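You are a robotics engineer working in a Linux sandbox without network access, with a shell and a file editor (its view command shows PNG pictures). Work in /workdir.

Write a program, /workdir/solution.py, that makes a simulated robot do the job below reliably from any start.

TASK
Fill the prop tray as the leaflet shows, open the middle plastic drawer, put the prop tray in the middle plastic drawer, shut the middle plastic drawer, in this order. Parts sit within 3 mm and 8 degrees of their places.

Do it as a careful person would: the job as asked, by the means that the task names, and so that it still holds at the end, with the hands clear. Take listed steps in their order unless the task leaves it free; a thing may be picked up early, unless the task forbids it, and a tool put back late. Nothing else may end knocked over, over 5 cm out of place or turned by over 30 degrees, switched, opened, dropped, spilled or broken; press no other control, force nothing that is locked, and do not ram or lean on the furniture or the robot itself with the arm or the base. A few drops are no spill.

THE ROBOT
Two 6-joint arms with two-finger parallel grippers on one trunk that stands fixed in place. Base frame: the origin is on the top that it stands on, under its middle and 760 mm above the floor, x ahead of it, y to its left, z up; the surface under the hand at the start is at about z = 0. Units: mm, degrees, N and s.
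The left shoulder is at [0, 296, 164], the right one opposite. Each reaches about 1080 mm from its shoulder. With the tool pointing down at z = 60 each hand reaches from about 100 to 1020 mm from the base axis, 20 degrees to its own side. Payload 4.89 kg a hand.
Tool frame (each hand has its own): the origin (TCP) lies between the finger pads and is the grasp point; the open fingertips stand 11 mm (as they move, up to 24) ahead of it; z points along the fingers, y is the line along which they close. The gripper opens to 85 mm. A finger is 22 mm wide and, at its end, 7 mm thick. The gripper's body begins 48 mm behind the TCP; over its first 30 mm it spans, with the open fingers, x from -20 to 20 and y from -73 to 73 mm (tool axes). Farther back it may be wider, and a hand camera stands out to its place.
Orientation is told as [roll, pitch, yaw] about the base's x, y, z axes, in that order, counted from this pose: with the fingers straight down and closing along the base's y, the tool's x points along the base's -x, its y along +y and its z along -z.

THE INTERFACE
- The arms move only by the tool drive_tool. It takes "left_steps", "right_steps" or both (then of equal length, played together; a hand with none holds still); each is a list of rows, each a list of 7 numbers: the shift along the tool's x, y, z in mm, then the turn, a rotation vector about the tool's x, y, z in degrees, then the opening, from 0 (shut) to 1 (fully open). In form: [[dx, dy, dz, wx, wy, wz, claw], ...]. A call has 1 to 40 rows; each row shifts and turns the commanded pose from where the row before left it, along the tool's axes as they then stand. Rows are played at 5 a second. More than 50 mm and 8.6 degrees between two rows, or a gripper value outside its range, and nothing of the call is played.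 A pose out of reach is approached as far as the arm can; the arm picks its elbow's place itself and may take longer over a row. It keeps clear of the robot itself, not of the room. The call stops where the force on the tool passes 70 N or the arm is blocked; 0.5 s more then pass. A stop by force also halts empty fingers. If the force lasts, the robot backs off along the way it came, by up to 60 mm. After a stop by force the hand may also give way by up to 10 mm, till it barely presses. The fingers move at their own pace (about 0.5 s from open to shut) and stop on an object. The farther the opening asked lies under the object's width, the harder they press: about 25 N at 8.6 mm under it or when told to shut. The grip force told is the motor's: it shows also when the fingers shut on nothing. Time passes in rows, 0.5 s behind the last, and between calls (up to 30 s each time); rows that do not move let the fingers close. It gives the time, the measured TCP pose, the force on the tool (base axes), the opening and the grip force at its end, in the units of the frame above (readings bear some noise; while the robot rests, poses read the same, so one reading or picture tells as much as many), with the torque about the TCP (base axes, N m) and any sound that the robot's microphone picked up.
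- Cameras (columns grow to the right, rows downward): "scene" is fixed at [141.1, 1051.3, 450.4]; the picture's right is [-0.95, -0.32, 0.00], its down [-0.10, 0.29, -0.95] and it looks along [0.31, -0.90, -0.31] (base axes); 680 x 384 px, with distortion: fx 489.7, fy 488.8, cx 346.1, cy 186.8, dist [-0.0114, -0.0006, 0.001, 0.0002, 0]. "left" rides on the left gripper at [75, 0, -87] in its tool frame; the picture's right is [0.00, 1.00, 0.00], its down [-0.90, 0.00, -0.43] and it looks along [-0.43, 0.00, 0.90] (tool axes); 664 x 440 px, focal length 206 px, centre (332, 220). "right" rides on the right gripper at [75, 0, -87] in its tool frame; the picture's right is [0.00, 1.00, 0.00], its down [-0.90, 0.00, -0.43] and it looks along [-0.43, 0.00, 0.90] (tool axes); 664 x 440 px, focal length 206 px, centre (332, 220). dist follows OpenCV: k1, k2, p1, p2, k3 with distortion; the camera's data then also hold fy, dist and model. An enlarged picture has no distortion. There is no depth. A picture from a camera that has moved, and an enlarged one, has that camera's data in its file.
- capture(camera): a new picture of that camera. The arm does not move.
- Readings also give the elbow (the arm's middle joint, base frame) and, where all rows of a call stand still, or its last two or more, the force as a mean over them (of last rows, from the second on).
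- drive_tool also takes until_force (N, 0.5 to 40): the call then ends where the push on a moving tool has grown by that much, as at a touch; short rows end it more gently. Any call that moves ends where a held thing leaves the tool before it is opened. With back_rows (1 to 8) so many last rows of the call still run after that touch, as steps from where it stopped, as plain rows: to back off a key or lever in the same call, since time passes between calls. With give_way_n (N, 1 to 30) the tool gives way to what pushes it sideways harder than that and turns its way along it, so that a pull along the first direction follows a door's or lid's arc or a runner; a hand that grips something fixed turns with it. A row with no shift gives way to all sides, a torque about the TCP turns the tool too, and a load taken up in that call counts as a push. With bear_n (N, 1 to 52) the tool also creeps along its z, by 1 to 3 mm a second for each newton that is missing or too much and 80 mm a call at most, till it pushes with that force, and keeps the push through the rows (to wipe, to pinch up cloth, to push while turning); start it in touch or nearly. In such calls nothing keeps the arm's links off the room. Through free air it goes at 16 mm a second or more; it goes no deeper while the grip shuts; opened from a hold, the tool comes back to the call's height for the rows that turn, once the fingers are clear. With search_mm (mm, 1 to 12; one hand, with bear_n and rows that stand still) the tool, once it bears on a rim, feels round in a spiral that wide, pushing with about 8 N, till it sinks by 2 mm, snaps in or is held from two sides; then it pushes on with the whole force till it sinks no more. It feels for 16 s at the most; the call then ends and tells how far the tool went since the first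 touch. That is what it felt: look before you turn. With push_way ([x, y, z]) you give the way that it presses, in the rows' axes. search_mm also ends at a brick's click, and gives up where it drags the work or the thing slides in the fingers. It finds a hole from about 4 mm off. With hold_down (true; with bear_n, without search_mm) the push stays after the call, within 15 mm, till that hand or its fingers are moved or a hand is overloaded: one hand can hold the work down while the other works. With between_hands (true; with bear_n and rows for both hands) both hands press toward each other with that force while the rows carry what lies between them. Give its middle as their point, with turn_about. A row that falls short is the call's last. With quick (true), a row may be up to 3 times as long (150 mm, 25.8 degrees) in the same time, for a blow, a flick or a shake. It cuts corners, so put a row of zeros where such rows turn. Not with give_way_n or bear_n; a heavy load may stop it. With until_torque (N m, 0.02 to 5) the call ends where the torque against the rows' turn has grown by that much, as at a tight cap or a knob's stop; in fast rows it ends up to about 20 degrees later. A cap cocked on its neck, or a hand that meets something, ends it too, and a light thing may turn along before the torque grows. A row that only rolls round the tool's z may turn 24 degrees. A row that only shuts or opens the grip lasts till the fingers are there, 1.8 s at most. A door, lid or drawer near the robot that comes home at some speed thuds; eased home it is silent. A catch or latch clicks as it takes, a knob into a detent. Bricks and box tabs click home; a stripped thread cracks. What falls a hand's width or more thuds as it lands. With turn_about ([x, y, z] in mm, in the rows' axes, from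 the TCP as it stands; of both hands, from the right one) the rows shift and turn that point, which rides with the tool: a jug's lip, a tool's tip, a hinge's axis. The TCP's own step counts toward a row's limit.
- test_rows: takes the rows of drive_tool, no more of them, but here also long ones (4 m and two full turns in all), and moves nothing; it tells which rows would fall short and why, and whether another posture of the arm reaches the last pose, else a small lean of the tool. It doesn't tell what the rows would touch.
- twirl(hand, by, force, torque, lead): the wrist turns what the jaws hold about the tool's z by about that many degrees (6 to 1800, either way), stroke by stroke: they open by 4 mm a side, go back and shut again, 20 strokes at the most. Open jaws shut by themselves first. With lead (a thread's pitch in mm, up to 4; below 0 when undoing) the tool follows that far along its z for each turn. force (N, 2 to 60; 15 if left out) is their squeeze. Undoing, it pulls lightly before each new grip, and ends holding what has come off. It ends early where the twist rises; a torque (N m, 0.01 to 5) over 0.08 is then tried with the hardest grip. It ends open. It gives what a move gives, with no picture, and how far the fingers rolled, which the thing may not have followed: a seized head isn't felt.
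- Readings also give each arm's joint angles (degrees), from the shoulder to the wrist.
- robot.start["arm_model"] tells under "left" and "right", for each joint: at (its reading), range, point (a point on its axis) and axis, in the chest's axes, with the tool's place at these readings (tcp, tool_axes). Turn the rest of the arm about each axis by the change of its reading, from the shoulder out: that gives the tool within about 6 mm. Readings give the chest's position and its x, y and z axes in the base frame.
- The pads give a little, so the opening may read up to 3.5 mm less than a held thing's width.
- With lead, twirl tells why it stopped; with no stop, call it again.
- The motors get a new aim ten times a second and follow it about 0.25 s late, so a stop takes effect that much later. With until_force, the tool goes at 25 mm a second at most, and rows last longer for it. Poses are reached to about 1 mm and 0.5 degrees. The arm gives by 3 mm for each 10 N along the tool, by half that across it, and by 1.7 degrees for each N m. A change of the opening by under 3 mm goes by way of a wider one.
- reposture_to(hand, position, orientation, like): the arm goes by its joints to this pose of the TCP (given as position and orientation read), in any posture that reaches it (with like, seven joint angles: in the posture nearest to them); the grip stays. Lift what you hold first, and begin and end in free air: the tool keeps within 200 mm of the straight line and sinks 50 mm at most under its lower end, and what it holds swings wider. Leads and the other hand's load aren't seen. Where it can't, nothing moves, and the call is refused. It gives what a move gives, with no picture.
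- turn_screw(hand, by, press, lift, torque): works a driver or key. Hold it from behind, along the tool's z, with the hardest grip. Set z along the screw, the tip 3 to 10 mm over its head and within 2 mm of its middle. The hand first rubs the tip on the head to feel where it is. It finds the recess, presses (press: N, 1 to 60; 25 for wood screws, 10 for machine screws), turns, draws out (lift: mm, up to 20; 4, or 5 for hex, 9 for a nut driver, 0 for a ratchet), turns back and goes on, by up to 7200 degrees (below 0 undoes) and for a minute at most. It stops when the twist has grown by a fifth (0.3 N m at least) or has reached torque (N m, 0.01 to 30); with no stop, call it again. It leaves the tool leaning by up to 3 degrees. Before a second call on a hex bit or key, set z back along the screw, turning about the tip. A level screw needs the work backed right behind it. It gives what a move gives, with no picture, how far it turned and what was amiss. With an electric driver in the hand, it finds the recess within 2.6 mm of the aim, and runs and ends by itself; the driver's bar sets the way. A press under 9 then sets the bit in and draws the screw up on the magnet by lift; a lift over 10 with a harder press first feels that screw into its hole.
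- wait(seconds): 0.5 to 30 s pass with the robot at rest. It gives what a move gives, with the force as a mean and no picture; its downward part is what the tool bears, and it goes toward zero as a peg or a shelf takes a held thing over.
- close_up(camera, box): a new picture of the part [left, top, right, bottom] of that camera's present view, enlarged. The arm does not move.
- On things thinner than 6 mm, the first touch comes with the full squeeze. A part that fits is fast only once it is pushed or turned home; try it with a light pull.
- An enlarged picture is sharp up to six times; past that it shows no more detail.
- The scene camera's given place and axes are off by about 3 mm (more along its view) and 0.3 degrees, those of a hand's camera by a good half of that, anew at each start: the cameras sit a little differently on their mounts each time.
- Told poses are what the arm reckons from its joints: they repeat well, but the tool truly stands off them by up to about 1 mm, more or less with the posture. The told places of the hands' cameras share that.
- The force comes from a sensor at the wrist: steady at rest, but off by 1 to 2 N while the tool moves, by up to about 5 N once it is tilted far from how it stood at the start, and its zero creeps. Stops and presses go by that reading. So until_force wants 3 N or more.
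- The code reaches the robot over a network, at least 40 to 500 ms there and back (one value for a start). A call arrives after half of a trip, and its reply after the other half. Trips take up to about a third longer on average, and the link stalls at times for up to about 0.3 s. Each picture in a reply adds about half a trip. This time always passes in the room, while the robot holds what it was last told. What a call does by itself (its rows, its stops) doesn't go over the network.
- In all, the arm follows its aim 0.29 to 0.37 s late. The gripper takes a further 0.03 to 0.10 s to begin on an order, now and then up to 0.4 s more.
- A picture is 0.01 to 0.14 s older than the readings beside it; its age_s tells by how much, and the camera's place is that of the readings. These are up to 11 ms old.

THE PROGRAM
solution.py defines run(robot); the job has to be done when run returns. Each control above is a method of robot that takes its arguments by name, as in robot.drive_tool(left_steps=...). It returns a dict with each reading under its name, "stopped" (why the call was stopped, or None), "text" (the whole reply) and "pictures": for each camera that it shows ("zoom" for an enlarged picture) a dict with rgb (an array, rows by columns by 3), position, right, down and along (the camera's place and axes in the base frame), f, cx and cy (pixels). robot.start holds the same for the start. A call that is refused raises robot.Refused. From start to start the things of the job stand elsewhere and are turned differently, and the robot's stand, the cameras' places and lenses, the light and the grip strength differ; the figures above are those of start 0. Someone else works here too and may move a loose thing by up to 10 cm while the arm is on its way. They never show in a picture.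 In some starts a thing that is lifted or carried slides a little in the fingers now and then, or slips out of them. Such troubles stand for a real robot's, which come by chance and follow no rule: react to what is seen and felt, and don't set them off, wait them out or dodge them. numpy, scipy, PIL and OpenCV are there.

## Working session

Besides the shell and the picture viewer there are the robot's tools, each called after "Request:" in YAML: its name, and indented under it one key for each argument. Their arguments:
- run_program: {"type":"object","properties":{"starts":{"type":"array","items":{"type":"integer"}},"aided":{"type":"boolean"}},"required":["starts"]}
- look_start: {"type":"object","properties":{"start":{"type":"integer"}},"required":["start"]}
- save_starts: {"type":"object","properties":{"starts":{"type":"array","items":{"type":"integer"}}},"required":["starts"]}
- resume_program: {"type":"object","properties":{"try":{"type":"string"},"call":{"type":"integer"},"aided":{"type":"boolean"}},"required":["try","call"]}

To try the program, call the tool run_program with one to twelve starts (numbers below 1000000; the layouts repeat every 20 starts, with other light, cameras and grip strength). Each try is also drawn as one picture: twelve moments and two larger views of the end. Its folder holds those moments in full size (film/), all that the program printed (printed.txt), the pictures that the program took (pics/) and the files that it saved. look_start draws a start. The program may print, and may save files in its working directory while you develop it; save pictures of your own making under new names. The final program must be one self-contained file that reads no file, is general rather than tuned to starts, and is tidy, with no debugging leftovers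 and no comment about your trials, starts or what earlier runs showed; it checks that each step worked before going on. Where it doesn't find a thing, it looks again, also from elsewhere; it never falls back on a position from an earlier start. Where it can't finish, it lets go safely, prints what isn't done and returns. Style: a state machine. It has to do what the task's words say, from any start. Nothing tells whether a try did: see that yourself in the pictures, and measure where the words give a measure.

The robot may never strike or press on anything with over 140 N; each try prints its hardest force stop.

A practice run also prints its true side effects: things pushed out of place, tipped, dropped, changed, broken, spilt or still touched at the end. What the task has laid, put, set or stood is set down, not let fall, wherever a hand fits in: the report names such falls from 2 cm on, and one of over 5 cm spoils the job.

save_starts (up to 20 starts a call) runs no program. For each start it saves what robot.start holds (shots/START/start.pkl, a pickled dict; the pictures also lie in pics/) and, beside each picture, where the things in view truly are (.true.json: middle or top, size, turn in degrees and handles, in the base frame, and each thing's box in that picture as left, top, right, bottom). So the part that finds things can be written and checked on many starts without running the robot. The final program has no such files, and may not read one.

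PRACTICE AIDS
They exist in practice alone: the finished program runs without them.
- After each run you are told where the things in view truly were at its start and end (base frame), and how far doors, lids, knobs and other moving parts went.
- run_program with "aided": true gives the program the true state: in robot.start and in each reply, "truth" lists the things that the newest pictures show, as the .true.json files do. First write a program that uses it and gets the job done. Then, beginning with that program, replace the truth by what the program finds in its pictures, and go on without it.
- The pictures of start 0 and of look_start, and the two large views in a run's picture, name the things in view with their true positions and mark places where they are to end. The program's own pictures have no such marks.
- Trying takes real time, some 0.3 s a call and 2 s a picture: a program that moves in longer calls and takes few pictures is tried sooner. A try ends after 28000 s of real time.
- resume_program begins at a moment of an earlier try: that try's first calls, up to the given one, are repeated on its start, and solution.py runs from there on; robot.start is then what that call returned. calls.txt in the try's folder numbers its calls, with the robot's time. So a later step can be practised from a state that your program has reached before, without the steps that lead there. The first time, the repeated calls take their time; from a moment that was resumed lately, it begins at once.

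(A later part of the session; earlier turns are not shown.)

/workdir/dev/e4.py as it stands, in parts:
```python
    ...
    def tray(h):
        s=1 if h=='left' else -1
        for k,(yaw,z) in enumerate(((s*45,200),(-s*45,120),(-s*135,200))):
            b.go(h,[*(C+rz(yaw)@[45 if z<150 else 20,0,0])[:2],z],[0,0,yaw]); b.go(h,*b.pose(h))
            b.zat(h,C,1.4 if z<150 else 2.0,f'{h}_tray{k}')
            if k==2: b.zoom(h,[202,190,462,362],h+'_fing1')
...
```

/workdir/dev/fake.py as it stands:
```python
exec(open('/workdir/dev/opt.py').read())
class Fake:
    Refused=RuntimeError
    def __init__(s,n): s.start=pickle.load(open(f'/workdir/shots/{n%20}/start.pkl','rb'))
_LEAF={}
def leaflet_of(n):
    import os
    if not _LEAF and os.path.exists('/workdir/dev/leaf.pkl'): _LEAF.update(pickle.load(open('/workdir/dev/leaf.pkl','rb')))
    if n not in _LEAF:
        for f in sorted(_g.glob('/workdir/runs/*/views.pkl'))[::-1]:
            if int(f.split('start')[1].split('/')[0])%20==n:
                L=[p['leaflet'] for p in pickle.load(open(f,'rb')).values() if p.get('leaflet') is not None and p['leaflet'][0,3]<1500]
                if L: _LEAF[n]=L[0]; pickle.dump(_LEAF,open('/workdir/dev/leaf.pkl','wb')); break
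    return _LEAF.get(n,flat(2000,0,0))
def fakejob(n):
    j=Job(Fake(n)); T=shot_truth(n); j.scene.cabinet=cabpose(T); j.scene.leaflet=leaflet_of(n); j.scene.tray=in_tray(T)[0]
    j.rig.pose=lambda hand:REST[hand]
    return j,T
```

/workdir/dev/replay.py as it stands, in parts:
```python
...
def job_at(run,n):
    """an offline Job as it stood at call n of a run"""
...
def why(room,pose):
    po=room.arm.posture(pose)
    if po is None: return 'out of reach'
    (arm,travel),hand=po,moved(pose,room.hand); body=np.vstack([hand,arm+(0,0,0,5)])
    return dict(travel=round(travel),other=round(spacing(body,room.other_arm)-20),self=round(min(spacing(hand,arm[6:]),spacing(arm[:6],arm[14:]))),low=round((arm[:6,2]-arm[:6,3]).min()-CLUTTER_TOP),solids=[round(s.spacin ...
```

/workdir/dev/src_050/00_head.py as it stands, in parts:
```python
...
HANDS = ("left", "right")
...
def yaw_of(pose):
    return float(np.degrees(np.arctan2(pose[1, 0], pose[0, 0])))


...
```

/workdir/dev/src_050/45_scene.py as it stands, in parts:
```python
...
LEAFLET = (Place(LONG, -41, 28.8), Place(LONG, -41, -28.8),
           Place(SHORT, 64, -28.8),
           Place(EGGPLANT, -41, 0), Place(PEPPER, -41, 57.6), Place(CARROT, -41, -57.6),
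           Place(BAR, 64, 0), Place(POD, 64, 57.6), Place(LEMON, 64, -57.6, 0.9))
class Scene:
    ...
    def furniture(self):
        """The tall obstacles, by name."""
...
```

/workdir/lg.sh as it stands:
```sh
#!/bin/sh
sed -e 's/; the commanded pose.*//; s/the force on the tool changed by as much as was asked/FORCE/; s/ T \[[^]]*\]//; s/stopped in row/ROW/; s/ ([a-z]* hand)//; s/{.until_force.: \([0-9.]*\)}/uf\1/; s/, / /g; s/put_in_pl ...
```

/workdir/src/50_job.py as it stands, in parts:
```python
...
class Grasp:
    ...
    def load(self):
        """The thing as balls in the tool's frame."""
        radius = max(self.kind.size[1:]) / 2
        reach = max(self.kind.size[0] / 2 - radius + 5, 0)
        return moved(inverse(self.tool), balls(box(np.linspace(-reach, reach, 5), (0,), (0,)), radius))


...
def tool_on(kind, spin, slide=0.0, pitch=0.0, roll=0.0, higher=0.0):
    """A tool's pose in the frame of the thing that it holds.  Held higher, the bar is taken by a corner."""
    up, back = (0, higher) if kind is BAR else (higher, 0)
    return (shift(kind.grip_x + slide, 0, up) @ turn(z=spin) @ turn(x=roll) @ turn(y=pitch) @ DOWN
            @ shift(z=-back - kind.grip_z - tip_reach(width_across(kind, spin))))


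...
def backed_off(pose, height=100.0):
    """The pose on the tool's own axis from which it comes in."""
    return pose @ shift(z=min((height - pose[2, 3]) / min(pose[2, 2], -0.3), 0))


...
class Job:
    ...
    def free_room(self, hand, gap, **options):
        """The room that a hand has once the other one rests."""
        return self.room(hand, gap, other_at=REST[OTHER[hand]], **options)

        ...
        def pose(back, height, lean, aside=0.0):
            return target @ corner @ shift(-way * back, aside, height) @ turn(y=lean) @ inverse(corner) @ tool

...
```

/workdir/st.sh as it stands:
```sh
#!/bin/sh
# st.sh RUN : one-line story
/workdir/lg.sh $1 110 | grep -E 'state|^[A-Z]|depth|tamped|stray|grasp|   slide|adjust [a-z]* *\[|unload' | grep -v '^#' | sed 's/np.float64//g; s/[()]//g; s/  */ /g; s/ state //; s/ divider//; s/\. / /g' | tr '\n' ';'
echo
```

```bash
cd /workdir && ./lg.sh 053_start82 220 | grep -v '^     off' | grep -n -B32 -A12 'ROW 5: FORCE$' | tail -75; ls runs/053_start82 runs/053_start82/pics | tail -30
```

```text
49-#38 69.7 experiment/put/slot_in/let_go r n8  [208.0 64.1 82.7] [0.1 0.2 100.1] F [-0.1 0.8 -0.3] gap 12.7 0.2 
50-   state INSPECT
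51-#39 71.3 experiment/inspect/go_over_tray/bring/grip r n2  [208.1 64.1 82.7] [0.1 0.2 100.1] F [-0.1 0.7 -0.2] gap 85.1 0.2 
52-#40 73.3 experiment/inspect/go_over_tray/bring/travel r n6  [179.0 63.7 160.1] [0.1 0.1 100.1] F [0.0 0.4 -0.6] gap 85.1 0.1 
53-#41 pic experiment/inspect/locate_tray ('prop tray' [187.0 18.0 28.0] -80.0 0) ('long divider' [208.0 64.0 14.0] -80.0 0)
54-   tray [ 0.71 -0.14 -0.13  1.    1.  ]
55-   sits long divider [-0.04 -0.53 -0.16  1.  ]
56-   state PICK
57-   grasp long divider right 4 True 23 [368.  52.  22.] [-0.  0. 20.]
58-#42 76.6 experiment/pick/bring/travel r n9  [368.3 52.1 99.3] [0.1 0.0 104.7] F [-0.8 0.5 -0.3] gap 85.1 0.1 
59-#43 pic experiment/pick/sight
60-   sight [ 1.54 -0.43  0.07  0.98]
61-#44 78.4 experiment/pick r n4  [368.0 54.2 89.8] [0.0 0.0 104.7] F [-0.5 0.4 0.8] gap 23.2 0.0 
62-#45 81.2 experiment/pick/feel_to r n10 uf5.0 [367.8 54.0 42.3] [0.1 0.0 104.7] F [-0.3 0.5 0.3] gap 23.2 0.1 
63-#46 82.7 experiment/pick/grip r n2  [367.8 54.0 42.5] [0.0 0.0 104.7] F [-0.1 0.6 0.4] gap 2.9 22.2 
64-#47 83.9 experiment/pick r n2  [367.8 54.2 53.7] [0.0 0.0 104.7] F [-0.3 0.5 -0.1] gap 2.9 21.5 
65-#48 85.5 experiment/pick r n4  [367.4 53.9 109.7] [0.1 0.0 104.7] F [-0.1 0.9 -0.5] gap 2.9 22.0 
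66-   state PLACE
67-#49 88.1 experiment/put r n9  [179.3 62.3 160.1] [0.1 0.2 100.2] F [-0.1 1.0 -0.1] gap 2.9 22.7 
68-#50 pic experiment/put/locate_tray ('long divider' [179.0 61.0 129.0] -80.0 0) ('short divider' [455.0 76.0 22.0] -75.0 0)
69-   tray [0.23 0.11 0.02 1.   0.93]
70-#51 90.0 experiment/put r n5  [151.3 52.8 96.3] [0.2 -0.2 100.2] F [-0.1 1.1 0.0] gap 2.9 22.0 
71-#52 pic experiment/put/tool_in_part ('long divider' [151.0 52.0 65.0] -80.0 0)
72-   held long divider [-1.4   0.11  0.   -0.    0.   -0.11  1.    0.37]
73-#53 91.7 experiment/put/slot_in/come_down/feel_to r n3 uf5.0 [151.0 54.0 83.3] [-0.1 -3.3 100.3] F [-0.6 0.6 0.4] gap 2.9 22.4 
74-#54 93.0 experiment/put/slot_in/come_down/feel_to r n3 uf5.0 [151.1 54.4 71.1] [-0.1 -3.4 100.3] F [-0.1 0.2 0.6] gap 2.9 22.0 
75-#55 94.2 experiment/put/slot_in/feel_to r n2 uf10 [151.1 54.4 62.5] [-0.1 -3.3 100.3] F [-0.1 0.9 0.4] gap 2.9 22.1 
76-#56 95.6 experiment/put/slot_in r n5 uf4 [151.3 54.7 59.3] [-0.1 -3.4 100.3] F [0.1 0.3 0.5] gap 2.9 21.6 ROW 4: FORCE
77-#57 96.6 experiment/put/slot_in/feel_to r n1 uf10 [150.1 54.4 62.9] [0.2 -2.9 100.3] F [0.6 0.3 -0.6] gap 2.9 21.7 
78-#58 98.4 experiment/put/slot_in r n5 uf4 [149.8 55.4 53.2] [0.3 -2.8 100.3] F [0.3 0.0 0.3] gap 2.9 21.8 
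79-#59 99.6 experiment/put/slot_in r n2  [150.1 54.1 53.0] [0.3 -2.9 100.3] F [0.5 1.1 0.3] gap 2.9 21.4 
80-#60 100.7 experiment/put/slot_in r n2  [149.9 51.9 52.3] [0.0 -3.2 100.3] F [-0.4 1.8 0.0] gap 2.9 21.8 
81:#61 102.6 experiment/put/slot_in/feel_to r n5 uf5 [150.1 52.0 48.6] [0.0 -3.2 100.3] F [-0.1 0.7 -0.1] gap 2.9 22.0 ROW 5: FORCE
82:PLACE: ROW 5: FORCE
83-   state RECOVER
84-#62 105.5 experiment/recover r n11  [151.1 47.9 110.3] [0.0 -3.2 100.3] F [-0.3 0.5 -0.9] gap 2.9 22.6 
85-   state SET_ASIDE
86-#63 109.2 experiment/set_aside/travel r n14  [489.3 -151.1 105.3] [0.0 -0.1 104.5] F [-0.3 1.1 -0.1] gap 2.9 22.2 
87-#64 111.8 experiment/set_aside/come_down/feel_to r n9 uf5.0 [489.9 -150.0 60.3] [0.0 -0.1 104.5] F [-0.6 0.9 0.4] gap 2.9 22.0 
88-#65 116.2 experiment/set_aside/set_down r n29 uf3 [490.2 -149.8 41.3] [0.0 -0.1 104.5] F [-0.6 0.6 1.4] gap 2.9 21.7 ROW 19: FORCE
89-#66 117.2 experiment/set_aside/set_down r n1  [490.0 -150.0 42.3] [0.1 -0.1 104.5] F [-0.3 0.9 0.3] gap 2.9 22.1 
90-   set [ 0.12 -0.07 15.8 ]
91-#67 118.6 experiment/set_aside/set_down/let_go/grip r n2  [490.0 -150.0 42.3] [0.1 -0.1 104.5] F [0.0 0.5 0.2] gap 12.0 0.1 
92-#68 121.0 experiment/set_aside/set_down/let_go r n8  [490.0 -149.9 92.0] [0.0 -0.1 104.5] F [-0.4 0.5 -0.6] gap 12.0 0.1 
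93-   state PICK
94-   grasp long divider right 1 True 23 [ 490. -150.   10.] [-0.  0. 20.]
119_zoom.json
119_zoom.png
128_zoom.json
128_zoom.png
130_zoom.json
130_zoom.png
145_zoom.json
145_zoom.png
147_zoom.json
147_zoom.png
155_zoom.json
155_zoom.png
157_zoom.json
157_zoom.png
168_zoom.json
168_zoom.png
182_zoom.json
182_zoom.png
184_zoom.json
184_zoom.png
201_zoom.json
201_zoom.png
208_zoom.json
208_zoom.png
211_zoom.json
211_zoom.png
220_zoom.json
220_zoom.png
223_zoom.json
223_zoom.png
```

```bash
cd /workdir && ./lg.sh 053_start82 260 | grep -v '^     off' | sed -n '/^#201 /,$p' | awk '!(/no free spot/ && c++>1)' | head -90
```

```text
#201 369.4 experiment/recover l n1  [289.2 218.2 110.2] [-0.1 0.1 -105.3] F [-0.9 0.6 -0.1] gap 39.5 26.8 
   state SET_ASIDE
SET_ASIDE: no free spot for the carrot
   state RECOVER
#202 372.6 experiment/recover l n1  [289.2 218.2 110.2] [-0.1 0.1 -105.3] F [-1.1 0.7 -0.2] gap 39.5 26.7 
   state SET_ASIDE
SET_ASIDE: no free spot for the carrot
   state RECOVER
#203 375.5 experiment/recover l n1  [289.2 218.2 110.2] [-0.1 0.1 -105.3] F [-0.8 0.6 -0.3] gap 39.5 27.3 
   state SET_ASIDE
   state RECOVER
#204 378.4 experiment/recover l n1  [289.2 218.2 110.2] [-0.1 0.1 -105.3] F [-1.0 0.9 -0.4] gap 39.5 27.2 
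   state SET_ASIDE
   state RECOVER
#205 381.1 experiment/recover l n1  [289.2 218.2 110.2] [-0.1 0.1 -105.3] F [-0.8 0.8 -0.1] gap 39.5 27.3 
   state SET_ASIDE
   state RECOVER
#206 384.3 experiment/recover l n1  [289.2 218.2 110.2] [-0.1 0.1 -105.3] F [-1.1 0.8 -0.1] gap 39.5 26.5 
   state SET_ASIDE
   state RECOVER
#207 386.9 experiment/recover l n1  [289.2 218.2 110.2] [-0.1 0.1 -105.3] F [-1.0 0.8 -0.5] gap 39.5 26.7 
   state SET_ASIDE
   state RECOVER
#208 389.7 experiment/recover l n1  [289.2 218.2 110.2] [-0.1 0.1 -105.3] F [-1.2 0.9 -0.2] gap 39.5 27.2 
   state SET_ASIDE
   state RECOVER
#209 392.5 experiment/recover l n1  [289.2 218.2 110.2] [-0.1 0.1 -105.3] F [-1.2 0.9 -0.4] gap 39.5 27.0 
   state SET_ASIDE
   state RECOVER
#210 395.3 experiment/recover l n1  [289.2 218.2 110.2] [-0.1 0.1 -105.3] F [-1.5 1.0 -0.3] gap 39.5 27.2 
   state SET_ASIDE
   state RECOVER
#211 398.1 experiment/recover l n1  [289.2 218.2 110.2] [-0.1 0.1 -105.3] F [-1.4 1.0 -0.1] gap 39.5 26.5 
   state SET_ASIDE
   state RECOVER
#212 400.8 experiment/recover l n1  [289.2 218.2 110.2] [-0.1 0.1 -105.3] F [-1.6 1.2 -0.1] gap 39.5 26.6 
   state SET_ASIDE
   state RECOVER
#213 403.1 experiment/recover l n1  [289.2 218.2 110.2] [-0.1 0.1 -105.3] F [-1.7 0.8 -0.1] gap 39.5 26.6 
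   state SET_ASIDE
   state RECOVER
#214 405.8 experiment/recover l n1  [289.2 218.2 110.2] [-0.1 0.1 -105.3] F [-1.3 0.6 0.1] gap 39.5 26.9 
   state SET_ASIDE
   state RECOVER
#215 408.2 experiment/recover l n1  [289.2 218.2 110.2] [-0.1 0.1 -105.3] F [-1.5 0.6 -0.4] gap 39.5 26.8 
   state SET_ASIDE
   state RECOVER
#216 410.8 experiment/recover l n1  [289.2 218.2 110.2] [-0.1 0.1 -105.3] F [-1.6 0.7 -0.3] gap 39.5 27.0 
   state SET_ASIDE
   state RECOVER
#217 413.1 experiment/recover l n1  [289.2 218.2 110.2] [-0.1 0.1 -105.3] F [-1.6 0.8 -0.6] gap 39.5 26.8 
   state SET_ASIDE
   state RECOVER
#218 416.6 experiment/recover l n1  [289.2 218.2 110.2] [-0.1 0.1 -105.3] F [-1.6 0.8 -0.6] gap 39.5 26.6 
   state SET_ASIDE
   state RECOVER
#219 419.2 experiment/recover l n1  [289.2 218.2 110.2] [-0.1 0.1 -105.3] F [-1.7 1.0 -0.3] gap 39.5 26.6 
   state SET_ASIDE
   state RECOVER
#220 421.6 experiment/recover l n1  [289.2 218.2 110.2] [-0.1 0.1 -105.3] F [-1.1 0.8 -0.3] gap 39.5 27.4 
   state SET_ASIDE
   state RECOVER
#221 424.0 experiment/recover l n1  [289.2 218.2 110.2] [-0.1 0.1 -105.3] F [-1.5 0.7 -0.1] gap 39.5 27.1 
   state SET_ASIDE
   state RECOVER
#222 426.8 experiment/recover l n1  [289.2 218.2 110.2] [-0.1 0.1 -105.3] F [-1.4 0.8 -0.3] gap 39.5 27.2 
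   state SET_ASIDE
   state RECOVER
#223 429.6 experiment/recover l n1  [289.2 218.2 110.2] [-0.1 0.1 -105.3] F [-1.4 0.8 -0.7] gap 39.5 26.6 
   state SET_ASIDE
   state RECOVER
#224 432.1 experiment/recover l n1  [289.2 218.2 110.2] [-0.1 0.1 -105.3] F [-1.3 0.8 -0.3] gap 39.5 27.1 
   state SET_ASIDE
   state RECOVER
#225 434.3 experiment/recover l n1  [289.2 218.2 110.2] [-0.1 0.1 -105.3] F [-1.6 0.8 -0.1] gap 39.5 26.8 
   state SET_ASIDE
   state WITHDRAW
#226 440.3 experiment/withdraw l n23 uf4 [289.7 218.0 39.8] [-0.1 0.1 -105.3] F [-0.3 0.5 0.6] gap 39.5 27.1 ROW 20: FORCE
#227 441.6 experiment/withdraw/let_go/grip l n2  [289.6 218.3 39.7] [-0.1 0.1 -105.3] F [-1.2 0.1 -0.2] gap 48.1 0.0 
#228 444.0 experiment/withdraw/let_go l n8  [289.0 218.3 89.4] [-0.1 0.1 -105.3] F [0.2 0.7 -0.5] gap 48.1 0.0 
#229 448.2 experiment/withdraw/park/travel l n17  [378.8 430.7 399.6] [-0.3 0.0 0.1] F [-0.5 0.7 -0.1] gap 48.1 0.0 
Not done: the carrot is not in its place; the wooden bar is not in its place; the coffee pod is not in its place; the lemon is not in its place; the tray is not in the drawer
  cpu 79.11494009799999
```

```bash
cd /workdir && ./lg.sh 053_start82 320 | grep -v '^     off' | sed -n '/^#168 /,/^#194 /p'; cat src/45_scene.py
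```

```text
#168 300.0 experiment/pick/feel_to l n10 uf5.0 [521.4 -173.4 41.8] [-0.1 -0.1 -82.6] F [-1.2 0.5 0.5] gap 62.3 0.0 
#169 302.1 experiment/pick/grip l n2  [521.4 -173.4 42.1] [-0.1 -0.1 -82.6] F [-1.0 0.3 0.7] gap 42.4 26.6 
#170 303.3 experiment/pick l n2  [521.1 -172.7 52.7] [-0.1 -0.1 -82.6] F [-0.7 0.7 0.0] gap 42.4 27.2 
#171 304.9 experiment/pick l n4  [521.5 -173.5 109.9] [-0.1 -0.1 -82.6] F [-0.8 1.1 -0.9] gap 42.4 26.7 
   state PLACE
#172 308.4 experiment/put l n14  [191.6 -30.4 159.8] [0.2 0.2 -79.5] F [-0.8 -0.3 -0.6] gap 42.4 26.3 
#173 pic experiment/put/locate_tray ('toy pepper' [190.0 -23.0 140.0] -79.0 1)
   tray [0.69 0.51 0.09 1.   0.8 ]
#174 311.2 experiment/put l n8  [233.6 58.7 107.9] [0.0 0.0 -79.6] F [-1.0 0.5 -0.5] gap 42.4 26.8 
#175 pic experiment/put/tool_in_part ('toy pepper' [232.0 66.0 89.0] -80.0 0)
   held pepper [-0.61  0.1  -0.   -0.   -0.    0.08  0.96  0.71]
#176 313.6 experiment/put/come_down/feel_to l n7 uf5.0 [233.8 58.1 72.9] [0.0 0.0 -79.6] F [-1.2 0.7 0.2] gap 42.4 26.4 
#177 315.1 experiment/put/come_down/feel_to l n4 uf5.0 [233.9 57.8 56.1] [0.0 0.0 -79.6] F [-1.2 0.5 0.0] gap 42.4 27.0 
#178 317.5 experiment/put/set_down l n8 uf3 [234.0 57.9 47.3] [0.0 0.1 -79.6] F [-0.5 0.6 0.0] gap 42.4 26.4 
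   set [-0.02 -0.22  0.21]
#179 318.7 experiment/put/set_down/grip l n2  [234.0 57.9 47.1] [0.0 0.1 -79.6] F [-1.0 0.6 0.4] gap 42.4 11.6 
#180 320.1 experiment/put/set_down/let_go/grip l n2  [234.0 57.9 47.1] [0.0 0.0 -79.6] F [-0.9 1.2 0.0] gap 45.6 0.0 
#181 322.4 experiment/put/set_down/let_go l n8  [233.6 58.5 97.2] [0.0 0.0 -79.6] F [-0.2 0.3 -0.3] gap 45.6 0.0 
   state INSPECT
#182 323.8 experiment/inspect/go_over_tray/bring/grip l n2  [233.6 58.5 97.2] [0.0 0.1 -79.6] F [-0.2 0.6 -0.8] gap 85.1 0.1 
#183 326.0 experiment/inspect/go_over_tray/bring/travel l n7  [192.0 -30.6 159.9] [0.0 0.1 -79.6] F [-0.9 0.5 0.0] gap 85.1 0.0 
#184 pic experiment/inspect/locate_tray ('toy pepper' [233.0 64.0 26.0] -80.0 0)
   tray [-0.03 -0.18  0.01  1.    0.94]
   sits pepper [ 0.54 -0.48 -0.18  1.  ]
   sits eggplant [-0.21 -1.07 -0.92  0.99]
   sits short divider [-0.06  0.26 -0.1   0.99]
   sits long divider [ 0.04  0.02 -0.01  0.99]
   sits long divider [ 0.09 -0.42 -0.2   0.99]
   state PICK
   grasp carrot left 124 False 60 [293. 229.  20.] [16.  0. 20.]
#185 333.1 experiment/pick/bring/travel l n11  [288.4 213.6 99.4] [0.2 -0.3 -105.3] F [-1.4 0.5 -0.3] gap 85.1 0.0 
#186 pic experiment/pick/sight
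   sight [-4.97 -0.34  0.02  0.99]
#187 335.0 experiment/pick l n4  [289.6 217.9 90.2] [0.2 -0.3 -105.3] F [-0.4 0.6 -0.1] gap 60.4 0.2 
#188 338.0 experiment/pick/feel_to l n11 uf5.0 [289.9 217.8 39.9] [-0.2 0.1 -105.3] F [-0.3 0.9 -0.1] gap 60.4 0.1 
#189 339.5 experiment/pick/grip l n2  [289.9 217.7 39.9] [-0.2 0.1 -105.3] F [-0.7 0.8 0.0] gap 39.5 27.0 
#190 340.7 experiment/pick l n2  [289.3 218.2 51.4] [-0.2 0.1 -105.3] F [-0.8 0.6 -0.3] gap 39.5 26.6 
#191 342.3 experiment/pick l n4  [289.1 218.2 110.2] [-0.1 0.1 -105.3] F [-1.0 0.5 -0.5] gap 39.5 26.7 
   state SET_ASIDE
SET_ASIDE: no free spot for the carrot
   state RECOVER
#192 344.7 experiment/recover l n1  [289.2 218.2 110.2] [-0.1 0.1 -105.3] F [-0.7 0.8 -0.2] gap 39.5 26.6 
   state SET_ASIDE
SET_ASIDE: no free spot for the carrot
   state RECOVER
#193 347.3 experiment/recover l n1  [289.2 218.2 110.2] [-0.1 0.1 -105.3] F [-0.6 0.9 -0.3] gap 39.5 27.2 
   state SET_ASIDE
SET_ASIDE: no free spot for the carrot
   state RECOVER
#194 350.1 experiment/recover l n1  [289.2 218.2 110.2] [-0.1 0.1 -105.3] F [-0.4 0.9 -0.2] gap 39.5 26.9 
# ---------------------------------------------------------------- what is known of the table

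@dataclass(frozen=True, eq=False)
class Place:
    """Where the leaflet has a part, in the tray's frame."""
    kind: Kind
    x: float
    y: float
    offset: float = 0.0  # a part that can roll only one way is aimed so far the other way

    @property
    def pose(self):
        return shift(self.x, self.y, TRAY_FLOOR + self.kind.size[2] / 2)


LEAFLET = (Place(LONG, -41, 28.8), Place(LONG, -41, -28.8),
           Place(SHORT, 64, -28.8),
           Place(EGGPLANT, -41, 0), Place(PEPPER, -41, 57.6), Place(CARROT, -41, -57.6),
           Place(BAR, 64, 0), Place(POD, 64, 57.6), Place(LEMON, 64, -57.6, 0.9))


class Scene:
    """Where the things have been seen, and the room that they leave."""

    def __init__(self):
        self.views = []   # of the whole table
        self.cabinet = self.leaflet = self.rack = self.tray = None
        self.drawer_out = 0.0
        self.stock = {}   # kind: poses of the loose parts
        self.spares = []  # poses of the doubles that are left alone
        self.filled = {}  # place: how the part lies in it

    def furniture(self):
        """The tall obstacles, by name."""
        solids = {name: Solid(points) for name, points in CAMERA_POSTS.items()}
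        if self.leaflet is not None:
            solids["leaflet"] = Solid(LEAFLET_STAND, self.leaflet)
        if self.cabinet is not None:
            drawer = self.cabinet @ shift(-self.drawer_out)
            solids.update(cabinet=Solid(CABINET_SHELL, self.cabinet), handle=Solid(HANDLE, drawer),
                          low_handle=Solid(LOW_HANDLE, self.cabinet), top_handle=Solid(TOP_HANDLE, self.cabinet))
            if self.drawer_out > 5:
                solids["drawer"] = Solid(np.vstack([DRAWER_RIM, DRAWER_RIM - 66 * UP]), drawer)
        return solids

    def pulled_out(self, drawer):
        """How far a drawer in this pose is open."""
        return max(0.0, -(inverse(self.cabinet) @ drawer)[0, 3])

    def move_rack(self, pose):
        for kind in DIVIDERS:
            self.stock[kind] = [pose @ inverse(self.rack) @ divider for divider in self.stock.get(kind, [])]
        self.rack = pose

    def unfilled(self):
        return [place for place in LEAFLET if place not in self.filled]

    def settled_parts(self):
        """The kinds and hulls of the parts in the tray and in the rack."""
        parts = [(place.kind, self.tray @ place.pose @ miss) for place, miss in self.filled.items()]
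        parts += [(kind, pose) for kind in DIVIDERS for pose in self.stock.get(kind, [])]
        return [(kind, apply(pose, kind.body)) for kind, pose in parts]

    def fittings(self):
        """The low obstacles whose shape is known: the tray and the rack, with what is in them."""
        return [Solid(*RACK_BODY, self.rack @ shift(z=-2)), *(Solid(hull) for _, hull in self.settled_parts()),
                *(Solid(wall, self.tray) for wall in (*TRAY_WALLS, TAB_BODY))]

    def in_the_way(self, kind, pose, kinds=BULKY, reach=25.0):
        """The place of a part of these kinds that leaves the fingers no room at a part in this pose, or None."""
        middle = apply(pose, box(np.linspace(-0.3, 0.3, 5) * kind.size[0], (0,), (0,)))
        room = {place: Solid(place.kind.body, self.tray @ place.pose).distances(middle).min()
                for place in self.filled if place.kind in kinds}
        return min((place for place in room if room[place] < reach + kind.width / 2), key=room.get, default=None)

    def screens(self):
        """Hulls of what hides or mimics the parts: the cabinet, the leaflet and the blocks under the cabinet."""
        blocks = [apply(self.cabinet, box((-8, 60), (side * 78, side * 160), (0, 30))) for side in (-1, 1)]
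        return [apply(self.cabinet, CABINET_SHELL), apply(self.leaflet, LEAFLET_STAND), *blocks]

    def under_cabinet(self, points):
        x, y, _ = apply(inverse(self.cabinet), points).T
        return bool(np.any((x > 22) & (np.abs(y) < 90)))

    def crowding(self, points, taken):
        """How many of these points may meet unknown things; `taken` is the hull of the part that is wanted."""
        free = points[:, 2] > CLUTTER_TOP
        free |= lies_over(self.rack, points, 84, 78) | lies_over(self.tray, points, 124, 106)
        known = [(taken, -np.inf), (apply(self.rack, box((-72, 72), (-66, 66), (0, 33))), 35),
                 (apply(self.tray, box((-109, 109), (-91, 91), (0, 40))), 57)]
        for view in self.views:
            pixels = view.project(points)
            free |= view.sample(view.paint("table") & view.open, pixels) > 0.5
            for hull, top in known:
                polygon = cv2.convexHull(view.project(hull).astype(np.float32))
                free |= (points[:, 2] > top) & [cv2.pointPolygonTest(polygon, tuple(at), False) > 0 for at in pixels]
        return int(np.sum(~free))

    def free_spots(self, radius, near, taken):
        """Points with bare table all round them, the nearest first, and none by the points that are `taken`."""
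        votes = np.zeros(GRID.shape[:2])
        for view in self.views:
            steepness = view.pose[2, 3] / np.linalg.norm(GRID - view.pose[:3, 3], axis=2)
            votes += steepness ** 6 * view.sample(view.open * (view.paint("table") - 0.7), view.project(GRID + 5 * UP))
        votes[lies_over(self.tray, GRID, 110, 92)] = 0
        for point in taken:
            votes[lies_over(shift(*point), GRID, 50, 50)] = 0
        space = ndimage.distance_transform_edt(votes > 0.01) * CELL
        return sorted(GRID[::3, ::3][space[::3, ::3] > radius], key=lambda spot: length(spot - near))
```

```bash
cd /workdir && cat src/30_arm.py; cat dev/replay.py
```

```text
# ---------------------------------------------------------------- the arms and what they keep clear of

def cross(a, b):
    return np.array([a[1] * b[2] - a[2] * b[1], a[2] * b[0] - a[0] * b[2], a[0] * b[1] - a[1] * b[0]])


def balls(points, radius):
    """Rows of x, y, z and radius."""
    return np.column_stack([points, np.broadcast_to(radius, len(points))])


def moved(pose, spheres):
    return balls(apply(pose, spheres[:, :3]), spheres[:, 3])


def hand_balls(gap):
    """The gripper with its camera, in the tool's frame."""
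    half, tip, knuckle = gap / 2, tip_reach(gap), -68 - gap / 4
    finger = [(7, half + 3.5, tip - 4, 4), (4, half + 6.5, tip - 13, 7), (4, half + 6.5, tip - 27, 7),
              (8, half + 8, tip - 47, 12), (6, half + 22, tip - 50, 10),
              (5, half / 2 + 41, (tip - 50 + knuckle) / 2, 11), (3, 54 + gap / 12, knuckle, 13)]
    body = [(0, -18, -78, 27), (0, 18, -78, 27), (0, 0, -118, 41), (0, 0, -150, 41), (0, 0, -182, 42),
            (0, 0, -214, 42), (82, 0, -101, 24), (52, 0, -116, 14), (-42, 0, -96, 20), (-42, 0, -116, 20)]
    return np.array([(a * x, b * y, z, r) for x, y, z, r in finger for a in (-1, 1) for b in (-1, 1)] + body)


class Arm:
    """One arm, worked out as a right arm (the left one is its mirror image)."""

    def __init__(self, model, chest):
        points = np.array(model["point"]) + chest
        across = np.array(model["axis"][1])
        self.base = points[0]
        self.mirror = np.array([1.0, -np.sign(self.base[1]), 1.0])
        sideways = (points - self.base) @ across
        planar = points - np.outer(sideways, across)
        self.shoulder_side, self.elbow_side, self.wrist_side = np.abs(sideways[[1, 3, 5]])
        self.upper, self.fore = length(planar[3] - planar[1]), length(planar[4] - planar[3])
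        to_tcp = np.array(model["tcp"]) + chest - points[5]
        self.wrist, self.tool = abs(to_tcp @ model["axis"][5]), abs(to_tcp @ model["axis"][6])
        self.limits = np.delete(np.array(model["range"], float), 2, axis=0) + (2, -2)
        self.limits[2, 0], self.limits[4] = 10, (20, 145)  # short of stretching out and of folding the wrist up
        self.flipped = False  # whether the wrist stands over a level tool, instead of hanging under it

    def posture(self, pose):
        """The arm as balls with its tool at this pose, and the least travel left in a joint; None if out of reach."""
        x, z = pose[:3, 0] * self.mirror, pose[:3, 2] * self.mirror
        hub = (pose[:3, 3] - self.base) * self.mirror - self.tool * z
        radius = np.hypot(hub[0], hub[1])
        if radius < self.wrist_side + 30:
            return None
        pan = np.arctan2(hub[1], hub[0]) - np.arcsin(self.wrist_side / radius)
        out, side = np.array([np.cos(pan), np.sin(pan), 0.0]), np.array([-np.sin(pan), np.cos(pan), 0.0])
        link = unit(cross(side, z) if self.flipped else cross(z, side))
        wrist = hub - self.wrist * link
        r, h = wrist @ out, wrist[2]
        cosine = (r * r + h * h - self.upper ** 2 - self.fore ** 2) / (2 * self.upper * self.fore)
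        if abs(cosine) > 1:
            return None
        bend = np.arccos(cosine)
        lean = np.arctan2(r, h) - np.arctan2(self.fore * np.sin(bend), self.upper + self.fore * cosine)
        joints = np.degrees([pan, lean, bend, lean + bend + np.arctan2(link[2], link @ out),
                             np.arccos(z @ side), np.arctan2(cross(link, -x) @ z, link @ -x)])
        travel = min((joints - self.limits[:, 0]).min(), (self.limits[:, 1] - joints).min())
        elbow = self.upper * (np.sin(lean) * out + np.cos(lean) * UP)
        knee = r * out + h * UP + self.elbow_side * side
        chain = np.vstack([
            balls([hub, hub - 22 * z, (hub + wrist) / 2, wrist - 20 * link, (wrist + knee) / 2, knee - 20 * side], 50),
            balls(np.linspace(knee, elbow + self.elbow_side * side, 8), (46, 46, 46, 46, 46, 46, 52, 70)),
            balls(np.linspace(elbow, 0 * UP, 6) + self.shoulder_side * side, (78, 58, 58, 58, 58, 78)),
            balls([0 * UP, -100 * UP], 78)])
        return balls(chain[:, :3] * self.mirror + self.base, chain[:, 3]), travel


def spacing(first, second):
    """The least room between two sets of balls."""
    return (np.linalg.norm(first[:, None, :3] - second[:, :3], axis=2) - first[:, 3:] - second[:, 3]).min()


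class Solid:
    """A convex obstacle."""
    FACETS = np.array([unit(v) for v in itertools.product(range(-2, 3), repeat=3) if 2 in np.abs(v)])

    def __init__(self, points, pose=np.eye(4)):
        self.normals = np.vstack([self.FACETS, ConvexHull(points).equations[:, :3]]) @ pose[:3, :3].T
        self.offsets = (apply(pose, points) @ self.normals.T).max(axis=0)

    def distances(self, points):
        return (points @ self.normals.T - self.offsets).max(axis=1)

    def spacing(self, spheres):
        return (self.distances(spheres[:, :3]) - spheres[:, 3]).min()


def leeway(solids, spheres, poses):
    """The least room between any of the solids and these balls at any of the poses."""
    spheres = np.vstack([moved(pose, spheres) for pose in poses])
    return min(solid.spacing(spheres) for solid in solids)


CAMERA_POSTS = {"post": box((50, 225), (-780, -600), (0, 530)),  # they stand by the robot's trunk
                "mast": box((-200, 15), (-25, 25), (0, 900)),
                "foot": np.vstack([box((-200, 68), (-28, 28), (0, 86)), box((-35, 35), (-50, 50), (0, 48))])}
CLUTTER_TOP = 68.0  # nothing loose on the table is higher
NO_LOAD = np.zeros((0, 4))


def lean_and_twist(pose):
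    """A tool's pose as a turn about the upright, followed by a lean (a rotation vector)."""
    axis = cross(-UP, pose[:3, 2])
    lean = unit(axis) * np.degrees(np.arctan2(length(axis), -pose[2, 2]))
    return lean, yaw_of(turn(*-lean) @ pose @ DOWN)


def shares(rows, ease=0):
    """How much of a way is done after each row; easing in and out takes so many rows more."""
    count = int(max(np.ceil(rows), 1)) + ease
    paces = np.minimum(np.minimum(np.arange(count) + 1, count - np.arange(count)), ease + 1)
    return np.cumsum(paces) / paces.sum()


def blend(start, goal, share):
    return shift(*(goal - start)[:3, 3] * share) @ start @ turn(*rotation_of(inverse(start) @ goal) * share)


def straight(start, goal, step=30.0, angle=7.0):
    """Poses from start (left out) to goal."""
    return [blend(start, goal, share) for share in shares(max(apart(start, goal) / step, askew(start, goal) / angle))]


def swing(start, goal, centre, long_way):
    """Poses that lead round a centre from start (left out) to goal, easing in and out."""
    ends = []
    for pose in (start, goal):
        x, y, _ = pose[:3, 3] - centre
        lean, twist = lean_and_twist(pose)
        ends.append(np.array([np.hypot(x, y), np.arctan2(y, x), pose[2, 3], twist, *lean]))
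    change = ends[1] - ends[0]
    change[3] = wrap(change[3]) - long_way * np.copysign(360, wrap(change[3]))
    far = length(change[:3] * (1, max(ends[0][0], ends[1][0]), 1))
    poses = []
    for share in shares(max(far / 40, (abs(change[3]) + length(change[4:])) / 8), 1):
        radius, bearing, z, twist, *lean = ends[0] + share * change
        poses.append(shift(centre[0] + radius * np.cos(bearing), centre[1] + radius * np.sin(bearing), z)
                     @ turn(*lean) @ turn(z=twist) @ DOWN)
    return poses


class Room:
    """Tells where one hand may be, with its fingers as they stand and what it holds, and finds it a way."""

    def __init__(self, arm, other_arm, solids, gap=FULL_GAP, load=NO_LOAD):
        self.arm, self.other_arm, self.solids = arm, other_arm, list(solids)
        self.hand = np.vstack([hand_balls(gap), load])

    def lowest(self, pose):
        return (self.hand[:, :3] @ pose[2, :3] - self.hand[:, 3]).min() + pose[2, 3]

    def raised(self, pose, floor):
        return shift(z=max(0.0, floor - self.lowest(pose))) @ pose

    def clearance(self, pose):
        """The least room round hand and arm; the arm is asked for more, since it is known less well."""
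        posture = self.arm.posture(pose)
        if posture is None:
            return -np.inf
        (arm, travel), hand = posture, moved(pose, self.hand)
        body = np.vstack([hand, arm + (0, 0, 0, 5)])
        return min(3 * travel, spacing(body, self.other_arm) - 20, spacing(hand, arm[6:]), spacing(arm[:6], arm[14:]),
                   (arm[:6, 2] - arm[:6, 3]).min() - CLUTTER_TOP, *(solid.spacing(body) for solid in self.solids))

    def allows(self, poses, margin=8.0, floor=-np.inf):
        return all(self.lowest(pose) >= floor and self.clearance(pose) >= margin for pose in poses)

    def route(self, start, goal, floor=CLUTTER_TOP):
        """Poses that lead up, over and down from start to goal, as low as there is room; None if there are none."""
        if self.clearance(goal) < 0:
            return None
        tightest = min(self.clearance(start), self.clearance(goal), 24.0)
        margin = max(min(tightest / 2, tightest - 2), -15.0)
        twists = [lean_and_twist(pose)[1] for pose in (start, goal)]
        detours = [[]] + [[flat(x, np.copysign(y, self.arm.base[1]), twist) @ DOWN for twist in twists]
                          for x, y in ((360, 170), (420, 0))]
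        for stops, extra in itertools.product(detours, (6, 60, 140, 240, 330)):
            corners = [self.raised(pose, floor + extra) for pose in (start, *stops, goal)]
            path, descent = straight(start, corners[0]), straight(corners[-1], goal)
            if not self.allows(path + descent, margin):
                continue
            for a, b in zip(corners, corners[1:]):
                legs = (swing(a, b, self.arm.base, long_way) for long_way in (False, True))
                leg = next((leg for leg in legs if self.allows(leg, margin, floor)), None)
                if leg is None:
                    break
                path += leg
            else:
                return path + descent
        return None


exec(open('/workdir/dev/fake.py').read())
import re
def job_at(run,n):
    """an offline Job as it stood at call n of a run"""
    s=int(run.split('start')[1]); j=Job(Fake(s)); V=views(run)
    ks=[k for k in V if k<=n]; p=V[ks[-1]]
    c=j.scene; c.cabinet,c.leaflet,c.tray=p['cabinet'],p['leaflet'],p['tray']; j.place=LEAFLET[p['place'] or 0]
    c.views=[mkview(V[k]) for k in ks if V[k]['who'].split('/')[-1]=='survey' and V[k]['f']<210][-4:]; c.rack=find_rack(c.views); c.filled={LEAFLET[i]:np.eye(4) for i in p.get('filled') or []}
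    R=dict(j.rig.reading)
    for l in open(f'/workdir/runs/{run}/log.txt'):
        m=re.match(r'#(\d+) \S+ \S+ ([lr]) n\d+ (\{.*?\})? *(\[.*?\]) (\[.*?\]).*gap (\S+)',l)
        if m and int(m[1])<=n:
            h={'l':'left','r':'right'}[m[2]]; R[h+'_position']=eval(m[4]); R[h+'_orientation']=eval(m[5]); R[h+'_finger_gap']=float(m[6]); j.hand=h
    j.rig.reading=R; j.rig.aim={h:j.rig.pose(h) for h in HANDS}
    return j,V
def why(room,pose):
    po=room.arm.posture(pose)
    if po is None: return 'out of reach'
    (arm,travel),hand=po,moved(pose,room.hand); body=np.vstack([hand,arm+(0,0,0,5)])
    return dict(travel=round(travel),other=round(spacing(body,room.other_arm)-20),self=round(min(spacing(hand,arm[6:]),spacing(arm[:6],arm[14:]))),low=round((arm[:6,2]-arm[:6,3]).min()-CLUTTER_TOP),solids=[round(s.spacing(body)) for s in room.solids])
```

```bash
cd /workdir; grep -n -i 'CAMERA_POSTS\|TRUNK' -A3 src/10_shapes.py | head -30; ls runs | grep -E 'start(2|22|42|62|82)$'
```

```text
005_start2
015_start22
017_start22
036_start42
042_start62
048_start62
053_start82
```

```bash
cd /workdir && cat > /tmp/a.py <<'E'
exec(open('/workdir/dev/replay.py').read())
j,V=job_at('053_start82',191)
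print(j.scene.tray[:3,3],yaw_of(j.scene.tray), list(j.scene.furniture()))
for pi in (5,8):
  j.place=LEAFLET[pi]; kind=j.place.kind
  for hand in HANDS:
    for gap in (kind.width+20,kind.width+6):
        room=j.free_room(hand,gap)
        for spin in (0,180):
            end=j.scene.tray@j.place.pose@tool_on(kind,spin)
            print(kind.name,hand,gap,spin,np.round(end[:3,3]),why(room,end),why(room,backed_off(end)))
print(j.scene.stock)
E
python3 /tmp/a.py; grep -h 'grasp carrot' runs/{005_start2,036_start42,042_start62,048_start62}/log.txt; ./st.sh 053_start82 | cut -c1-400
```

```text
[183.35  13.49   0.  ] -79.49694444078297 ['post', 'mast', 'foot', 'leaflet', 'cabinet', 'handle', 'low_handle', 'top_handle']
carrot left 60 0 [122.  28.  44.] {'travel': 25, 'other': 157, 'self': 76, 'low': 168, 'solids': [566, 36, -8, 356, 508, 489, 489, 487]} {'travel': 29, 'other': 159, 'self': 76, 'low': 224, 'solids': [566, 36, 12, 356, 508, 489, 492, 489]}
carrot left 60 180 [122.  28.  44.] {'travel': 11, 'other': 116, 'self': 76, 'low': 168, 'solids': [523, 36, -8, 356, 475, 453, 453, 453]} {'travel': 11, 'other': 118, 'self': 76, 'low': 224, 'solids': [523, 36, 12, 356, 475, 453, 468, 453]}
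carrot left 46 0 [122.  28.  44.] {'travel': 25, 'other': 157, 'self': 76, 'low': 168, 'solids': [566, 37, -1, 356, 508, 489, 489, 487]} {'travel': 29, 'other': 159, 'self': 76, 'low': 224, 'solids': [566, 37, 17, 356, 508, 489, 494, 489]}
carrot left 46 180 [122.  28.  44.] {'travel': 11, 'other': 116, 'self': 76, 'low': 168, 'solids': [523, 37, -1, 356, 475, 453, 453, 453]} {'travel': 11, 'other': 118, 'self': 76, 'low': 224, 'solids': [523, 37, 17, 356, 475, 453, 468, 453]}
carrot right 60 0 [122.  28.  44.] {'travel': 29, 'other': 68, 'self': 76, 'low': 168, 'solids': [97, 24, -8, 364, 333, 339, 362, 318]} {'travel': 29, 'other': 71, 'self': 76, 'low': 224, 'solids': [97, 24, 12, 385, 333, 355, 381, 332]}
carrot right 60 180 [122.  28.  44.] {'travel': 33, 'other': 110, 'self': 76, 'low': 168, 'solids': [97, 24, -8, 364, 333, 339, 362, 318]} {'travel': 37, 'other': 110, 'self': 76, 'low': 224, 'solids': [97, 24, 12, 385, 333, 355, 381, 332]}
carrot right 46 0 [122.  28.  44.] {'travel': 29, 'other': 68, 'self': 76, 'low': 168, 'solids': [97, 24, -1, 370, 333, 339, 362, 318]} {'travel': 29, 'other': 71, 'self': 76, 'low': 224, 'solids': [97, 24, 17, 390, 333, 355, 381, 332]}
carrot right 46 180 [122.  28.  44.] {'travel': 33, 'other': 110, 'self': 76, 'low': 168, 'solids': [97, 24, -1, 370, 333, 339, 362, 318]} {'travel': 37, 'other': 110, 'self': 76, 'low': 224, 'solids': [97, 24, 17, 390, 333, 355, 381, 332]}
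lemon left 71 0 [138. -60.  45.] {'travel': 39, 'other': 74, 'self': 76, 'low': 169, 'solids': [479, 20, 27, 342, 439, 418, 419, 417]} {'travel': 42, 'other': 77, 'self': 76, 'low': 224, 'solids': [479, 20, 39, 356, 440, 418, 421, 418]}
lemon left 71 180 [138. -60.  45.] {'travel': 8, 'other': 36, 'self': 76, 'low': 169, 'solids': [435, 20, 27, 342, 408, 387, 396, 396]} {'travel': 8, 'other': 39, 'self': 76, 'low': 224, 'solids': [435, 20, 39, 356, 408, 389, 411, 387]}
lemon left 57 0 [138. -60.  45.] {'travel': 39, 'other': 74, 'self': 76, 'low': 169, 'solids': [479, 20, 30, 342, 439, 418, 420, 417]} {'travel': 42, 'other': 77, 'self': 76, 'low': 224, 'solids': [479, 20, 42, 356, 440, 418, 423, 418]}
lemon left 57 180 [138. -60.  45.] {'travel': 8, 'other': 36, 'self': 76, 'low': 169, 'solids': [435, 20, 30, 342, 408, 387, 396, 396]} {'travel': 8, 'other': 39, 'self': 76, 'low': 224, 'solids': [435, 20, 42, 356, 408, 389, 411, 387]}
lemon right 71 0 [138. -60.  45.] {'travel': 21, 'other': 155, 'self': 76, 'low': 169, 'solids': [97, 63, 27, 389, 286, 303, 331, 284]} {'travel': 25, 'other': 156, 'self': 76, 'low': 224, 'solids': [66, 63, 39, 409, 286, 321, 358, 296]}
lemon right 71 180 [138. -60.  45.] {'travel': 21, 'other': 197, 'self': 76, 'low': 169, 'solids': [97, 63, 27, 389, 286, 303, 331, 284]} {'travel': 25, 'other': 196, 'self': 76, 'low': 224, 'solids': [66, 63, 39, 409, 286, 321, 358, 296]}
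lemon right 57 0 [138. -60.  45.] {'travel': 21, 'other': 155, 'self': 76, 'low': 169, 'solids': [97, 64, 30, 396, 286, 303, 331, 284]} {'travel': 25, 'other': 156, 'self': 76, 'low': 224, 'solids': [66, 64, 42, 413, 286, 321, 358, 296]}
lemon right 57 180 [138. -60.  45.] {'travel': 21, 'other': 197, 'self': 76, 'low': 169, 'solids': [97, 64, 30, 396, 286, 303, 331, 284]} {'travel': 25, 'other': 196, 'self': 76, 'low': 224, 'solids': [66, 64, 42, 413, 286, 321, 358, 296]}
{}
   grasp carrot right 24 True 50 [293. 235.  20.] [16.  0. 20.]
   grasp carrot right 36 True 50 [295. 235.  20.] [16.  0. 20.]
   grasp carrot right 1046 True 50 [ 256. -269.   20.] [16. -0. 20.]
   grasp carrot right 35 True 50 [295. 235.  20.] [16. -0. 20.]
   grasp carrot left 19 True 50 [293. 235.  20.] [16.  0. 20.]
SURVEY;INSPECT;PICK; grasp long right 6 True 23 [411 64 22.] [-0 0 20.];PLACE; depth -0.2 0;INSPECT;PICK; grasp long right 4 True 23 [368 52 22.] [-0 0 20.];PLACE;PLACE: ROW 5: FORCE;RECOVER;SET_ASIDE;PICK; grasp long right 1 True 23 [ 490 -150 10.] [-0 0 20.];PLACE; depth -0.1 0;INSPECT;PICK; grasp short right 8 True 23 [455 76 22.] [-0 0 20.];PLACE; depth 0.3 0;INSPECT;PICK; grasp eggplant right
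```

```bash
cd /workdir && ls runs/053_start82 runs/053_start82/film; python3 - <<'E'
import json,glob
for s in range(20):
    f=glob.glob(f'/workdir/shots/{s}/pics/*scene*.true.json')
    T=[]
    for f in glob.glob(f'/workdir/shots/{s}/pics/*.true.json'):
        d=json.load(open(f))
        T+=d if isinstance(d,list) else d.get('things',[])
    t=[x for x in T if 'tray' in x.get('name','')]
    print(s,t[0] if t else None)
E
```

```text
runs/053_start82:
calls.txt
film
film.png
log.txt
pics
printed.txt
solution.py
views.pkl

runs/053_start82/film:
00_0s.png
01_24s.png
02_50s.png
03_73s.png
04_96s.png
05_123s.png
06_148s.png
07_187s.png
08_234s.png
09_296s.png
10_373s.png
11_448s.png
0 {'name': 'prop tray', 'centre': [292.0, 22.0, 28.0], 'size': [212.0, 176.0, 56.0], 'yaw': 170.0, 'tilt': 0, 'foot_top_z': [0.0, 56.0], 'handles': [[269.0, 26.0, 45.0]], 'box': [371, 212, 486, 265]}
1 {'name': 'prop tray', 'centre': [268.0, -95.0, 28.0], 'size': [212.0, 176.0, 56.0], 'yaw': -82.0, 'tilt': 0, 'foot_top_z': [0.0, 56.0], 'handles': [[271.0, -118.0, 45.0]], 'box': [362, 201, 435, 254]}
2 {'name': 'prop tray', 'centre': [187.0, 19.0, 28.0], 'size': [212.0, 176.0, 56.0], 'yaw': -80.0, 'tilt': 0, 'foot_top_z': [0.0, 56.0], 'handles': [[191.0, -4.0, 45.0]], 'box': [282, 221, 361, 296]}
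3 {'name': 'prop tray', 'centre': [290.0, -40.0, 28.0], 'size': [212.0, 176.0, 56.0], 'yaw': -172.0, 'tilt': 0, 'foot_top_z': [0.0, 56.0], 'handles': [[267.0, -43.0, 45.0]], 'box': [336, 218, 395, 256]}
4 {'name': 'prop tray', 'centre': [251.0, -42.0, 28.0], 'size': [212.0, 176.0, 56.0], 'yaw': 49.0, 'tilt': 0, 'foot_top_z': [0.0, 56.0], 'handles': [[267.0, -24.0, 45.0]], 'box': [404, 156, 501, 215]}
5 {'name': 'prop tray', 'centre': [277.0, -7.0, 28.0], 'size': [212.0, 176.0, 56.0], 'yaw': -132.0, 'tilt': 0, 'foot_top_z': [0.0, 56.0], 'handles': [[262.0, -24.0, 45.0]], 'box': [381, 164, 469, 229]}
6 {'name': 'prop tray', 'centre': [251.0, 74.0, 28.0], 'size': [212.0, 176.0, 56.0], 'yaw': -57.0, 'tilt': 0, 'foot_top_z': [0.0, 56.0], 'handles': [[264.0, 55.0, 45.0]], 'box': [347, 199, 387, 230]}
7 {'name': 'prop tray', 'centre': [313.0, 56.0, 28.0], 'size': [212.0, 176.0, 56.0], 'yaw': 16.0, 'tilt': 0, 'foot_top_z': [0.0, 56.0], 'handles': [[336.0, 62.0, 45.0]], 'box': [378, 203, 474, 254]}
8 {'name': 'prop tray', 'centre': [300.0, 5.0, 28.0], 'size': [212.0, 176.0, 56.0], 'yaw': -114.0, 'tilt': 0, 'foot_top_z': [0.0, 56.0], 'handles': [[291.0, -16.0, 45.0]], 'box': [404, 230, 530, 294]}
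9 {'name': 'prop tray', 'centre': [288.0, -20.0, 28.0], 'size': [212.0, 176.0, 56.0], 'yaw': -20.0, 'tilt': 0, 'foot_top_z': [0.0, 56.0], 'handles': [[309.0, -28.0, 45.0]], 'box': [380, 194, 492, 264]}
10 {'name': 'prop tray', 'centre': [302.0, -11.0, 28.0], 'size': [212.0, 176.0, 56.0], 'yaw': 80.0, 'tilt': 0, 'foot_top_z': [0.0, 56.0], 'handles': [[306.0, 12.0, 45.0]], 'box': [410, 158, 521, 245]}
11 {'name': 'prop tray', 'centre': [279.0, -20.0, 28.0], 'size': [212.0, 176.0, 56.0], 'yaw': -92.0, 'tilt': 0, 'foot_top_z': [0.0, 56.0], 'handles': [[278.0, -43.0, 45.0]], 'box': [379, 202, 405, 275]}
12 {'name': 'prop tray', 'centre': [203.0, -91.0, 28.0], 'size': [212.0, 176.0, 56.0], 'yaw': -132.0, 'tilt': 0, 'foot_top_z': [0.0, 56.0], 'handles': [[188.0, -108.0, 45.0]], 'box': [443, 226, 542, 284]}
13 {'name': 'prop tray', 'centre': [292.0, 12.0, 28.0], 'size': [212.0, 176.0, 56.0], 'yaw': -77.0, 'tilt': 0, 'foot_top_z': [0.0, 56.0], 'handles': [[297.0, -10.0, 45.0]], 'box': [356, 184, 401, 214]}
14 {'name': 'prop tray', 'centre': [252.0, -18.0, 28.0], 'size': [212.0, 176.0, 56.0], 'yaw': 37.0, 'tilt': 0, 'foot_top_z': [0.0, 56.0], 'handles': [[271.0, -4.0, 45.0]], 'box': [242, 200, 319, 294]}
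15 {'name': 'prop tray', 'centre': [290.0, 10.0, 28.0], 'size': [212.0, 176.0, 56.0], 'yaw': -90.0, 'tilt': 0, 'foot_top_z': [0.0, 56.0], 'handles': [[290.0, -13.0, 45.0]], 'box': [358, 206, 480, 264]}
16 {'name': 'prop tray', 'centre': [273.0, 33.0, 28.0], 'size': [212.0, 176.0, 56.0], 'yaw': 112.0, 'tilt': 0, 'foot_top_z': [0.0, 56.0], 'handles': [[265.0, 54.0, 45.0]], 'box': [309, 217, 393, 299]}
17 {'name': 'prop tray', 'centre': [289.0, -6.0, 28.0], 'size': [212.0, 176.0, 56.0], 'yaw': -89.0, 'tilt': 0, 'foot_top_z': [0.0, 56.0], 'handles': [[289.0, -29.0, 45.0]], 'box': [410, 163, 489, 234]}
18 {'name': 'prop tray', 'centre': [291.0, 43.0, 28.0], 'size': [212.0, 176.0, 56.0], 'yaw': 162.0, 'tilt': 0, 'foot_top_z': [0.0, 56.0], 'handles': [[269.0, 50.0, 45.0]], 'box': [380, 203, 488, 287]}
19 {'name': 'prop tray', 'centre': [313.0, -57.0, 28.0], 'size': [212.0, 176.0, 56.0], 'yaw': -5.0, 'tilt': 0, 'foot_top_z': [0.0, 56.0], 'handles': [[336.0, -59.0, 45.0]], 'box': [401, 224, 524, 274]}
```

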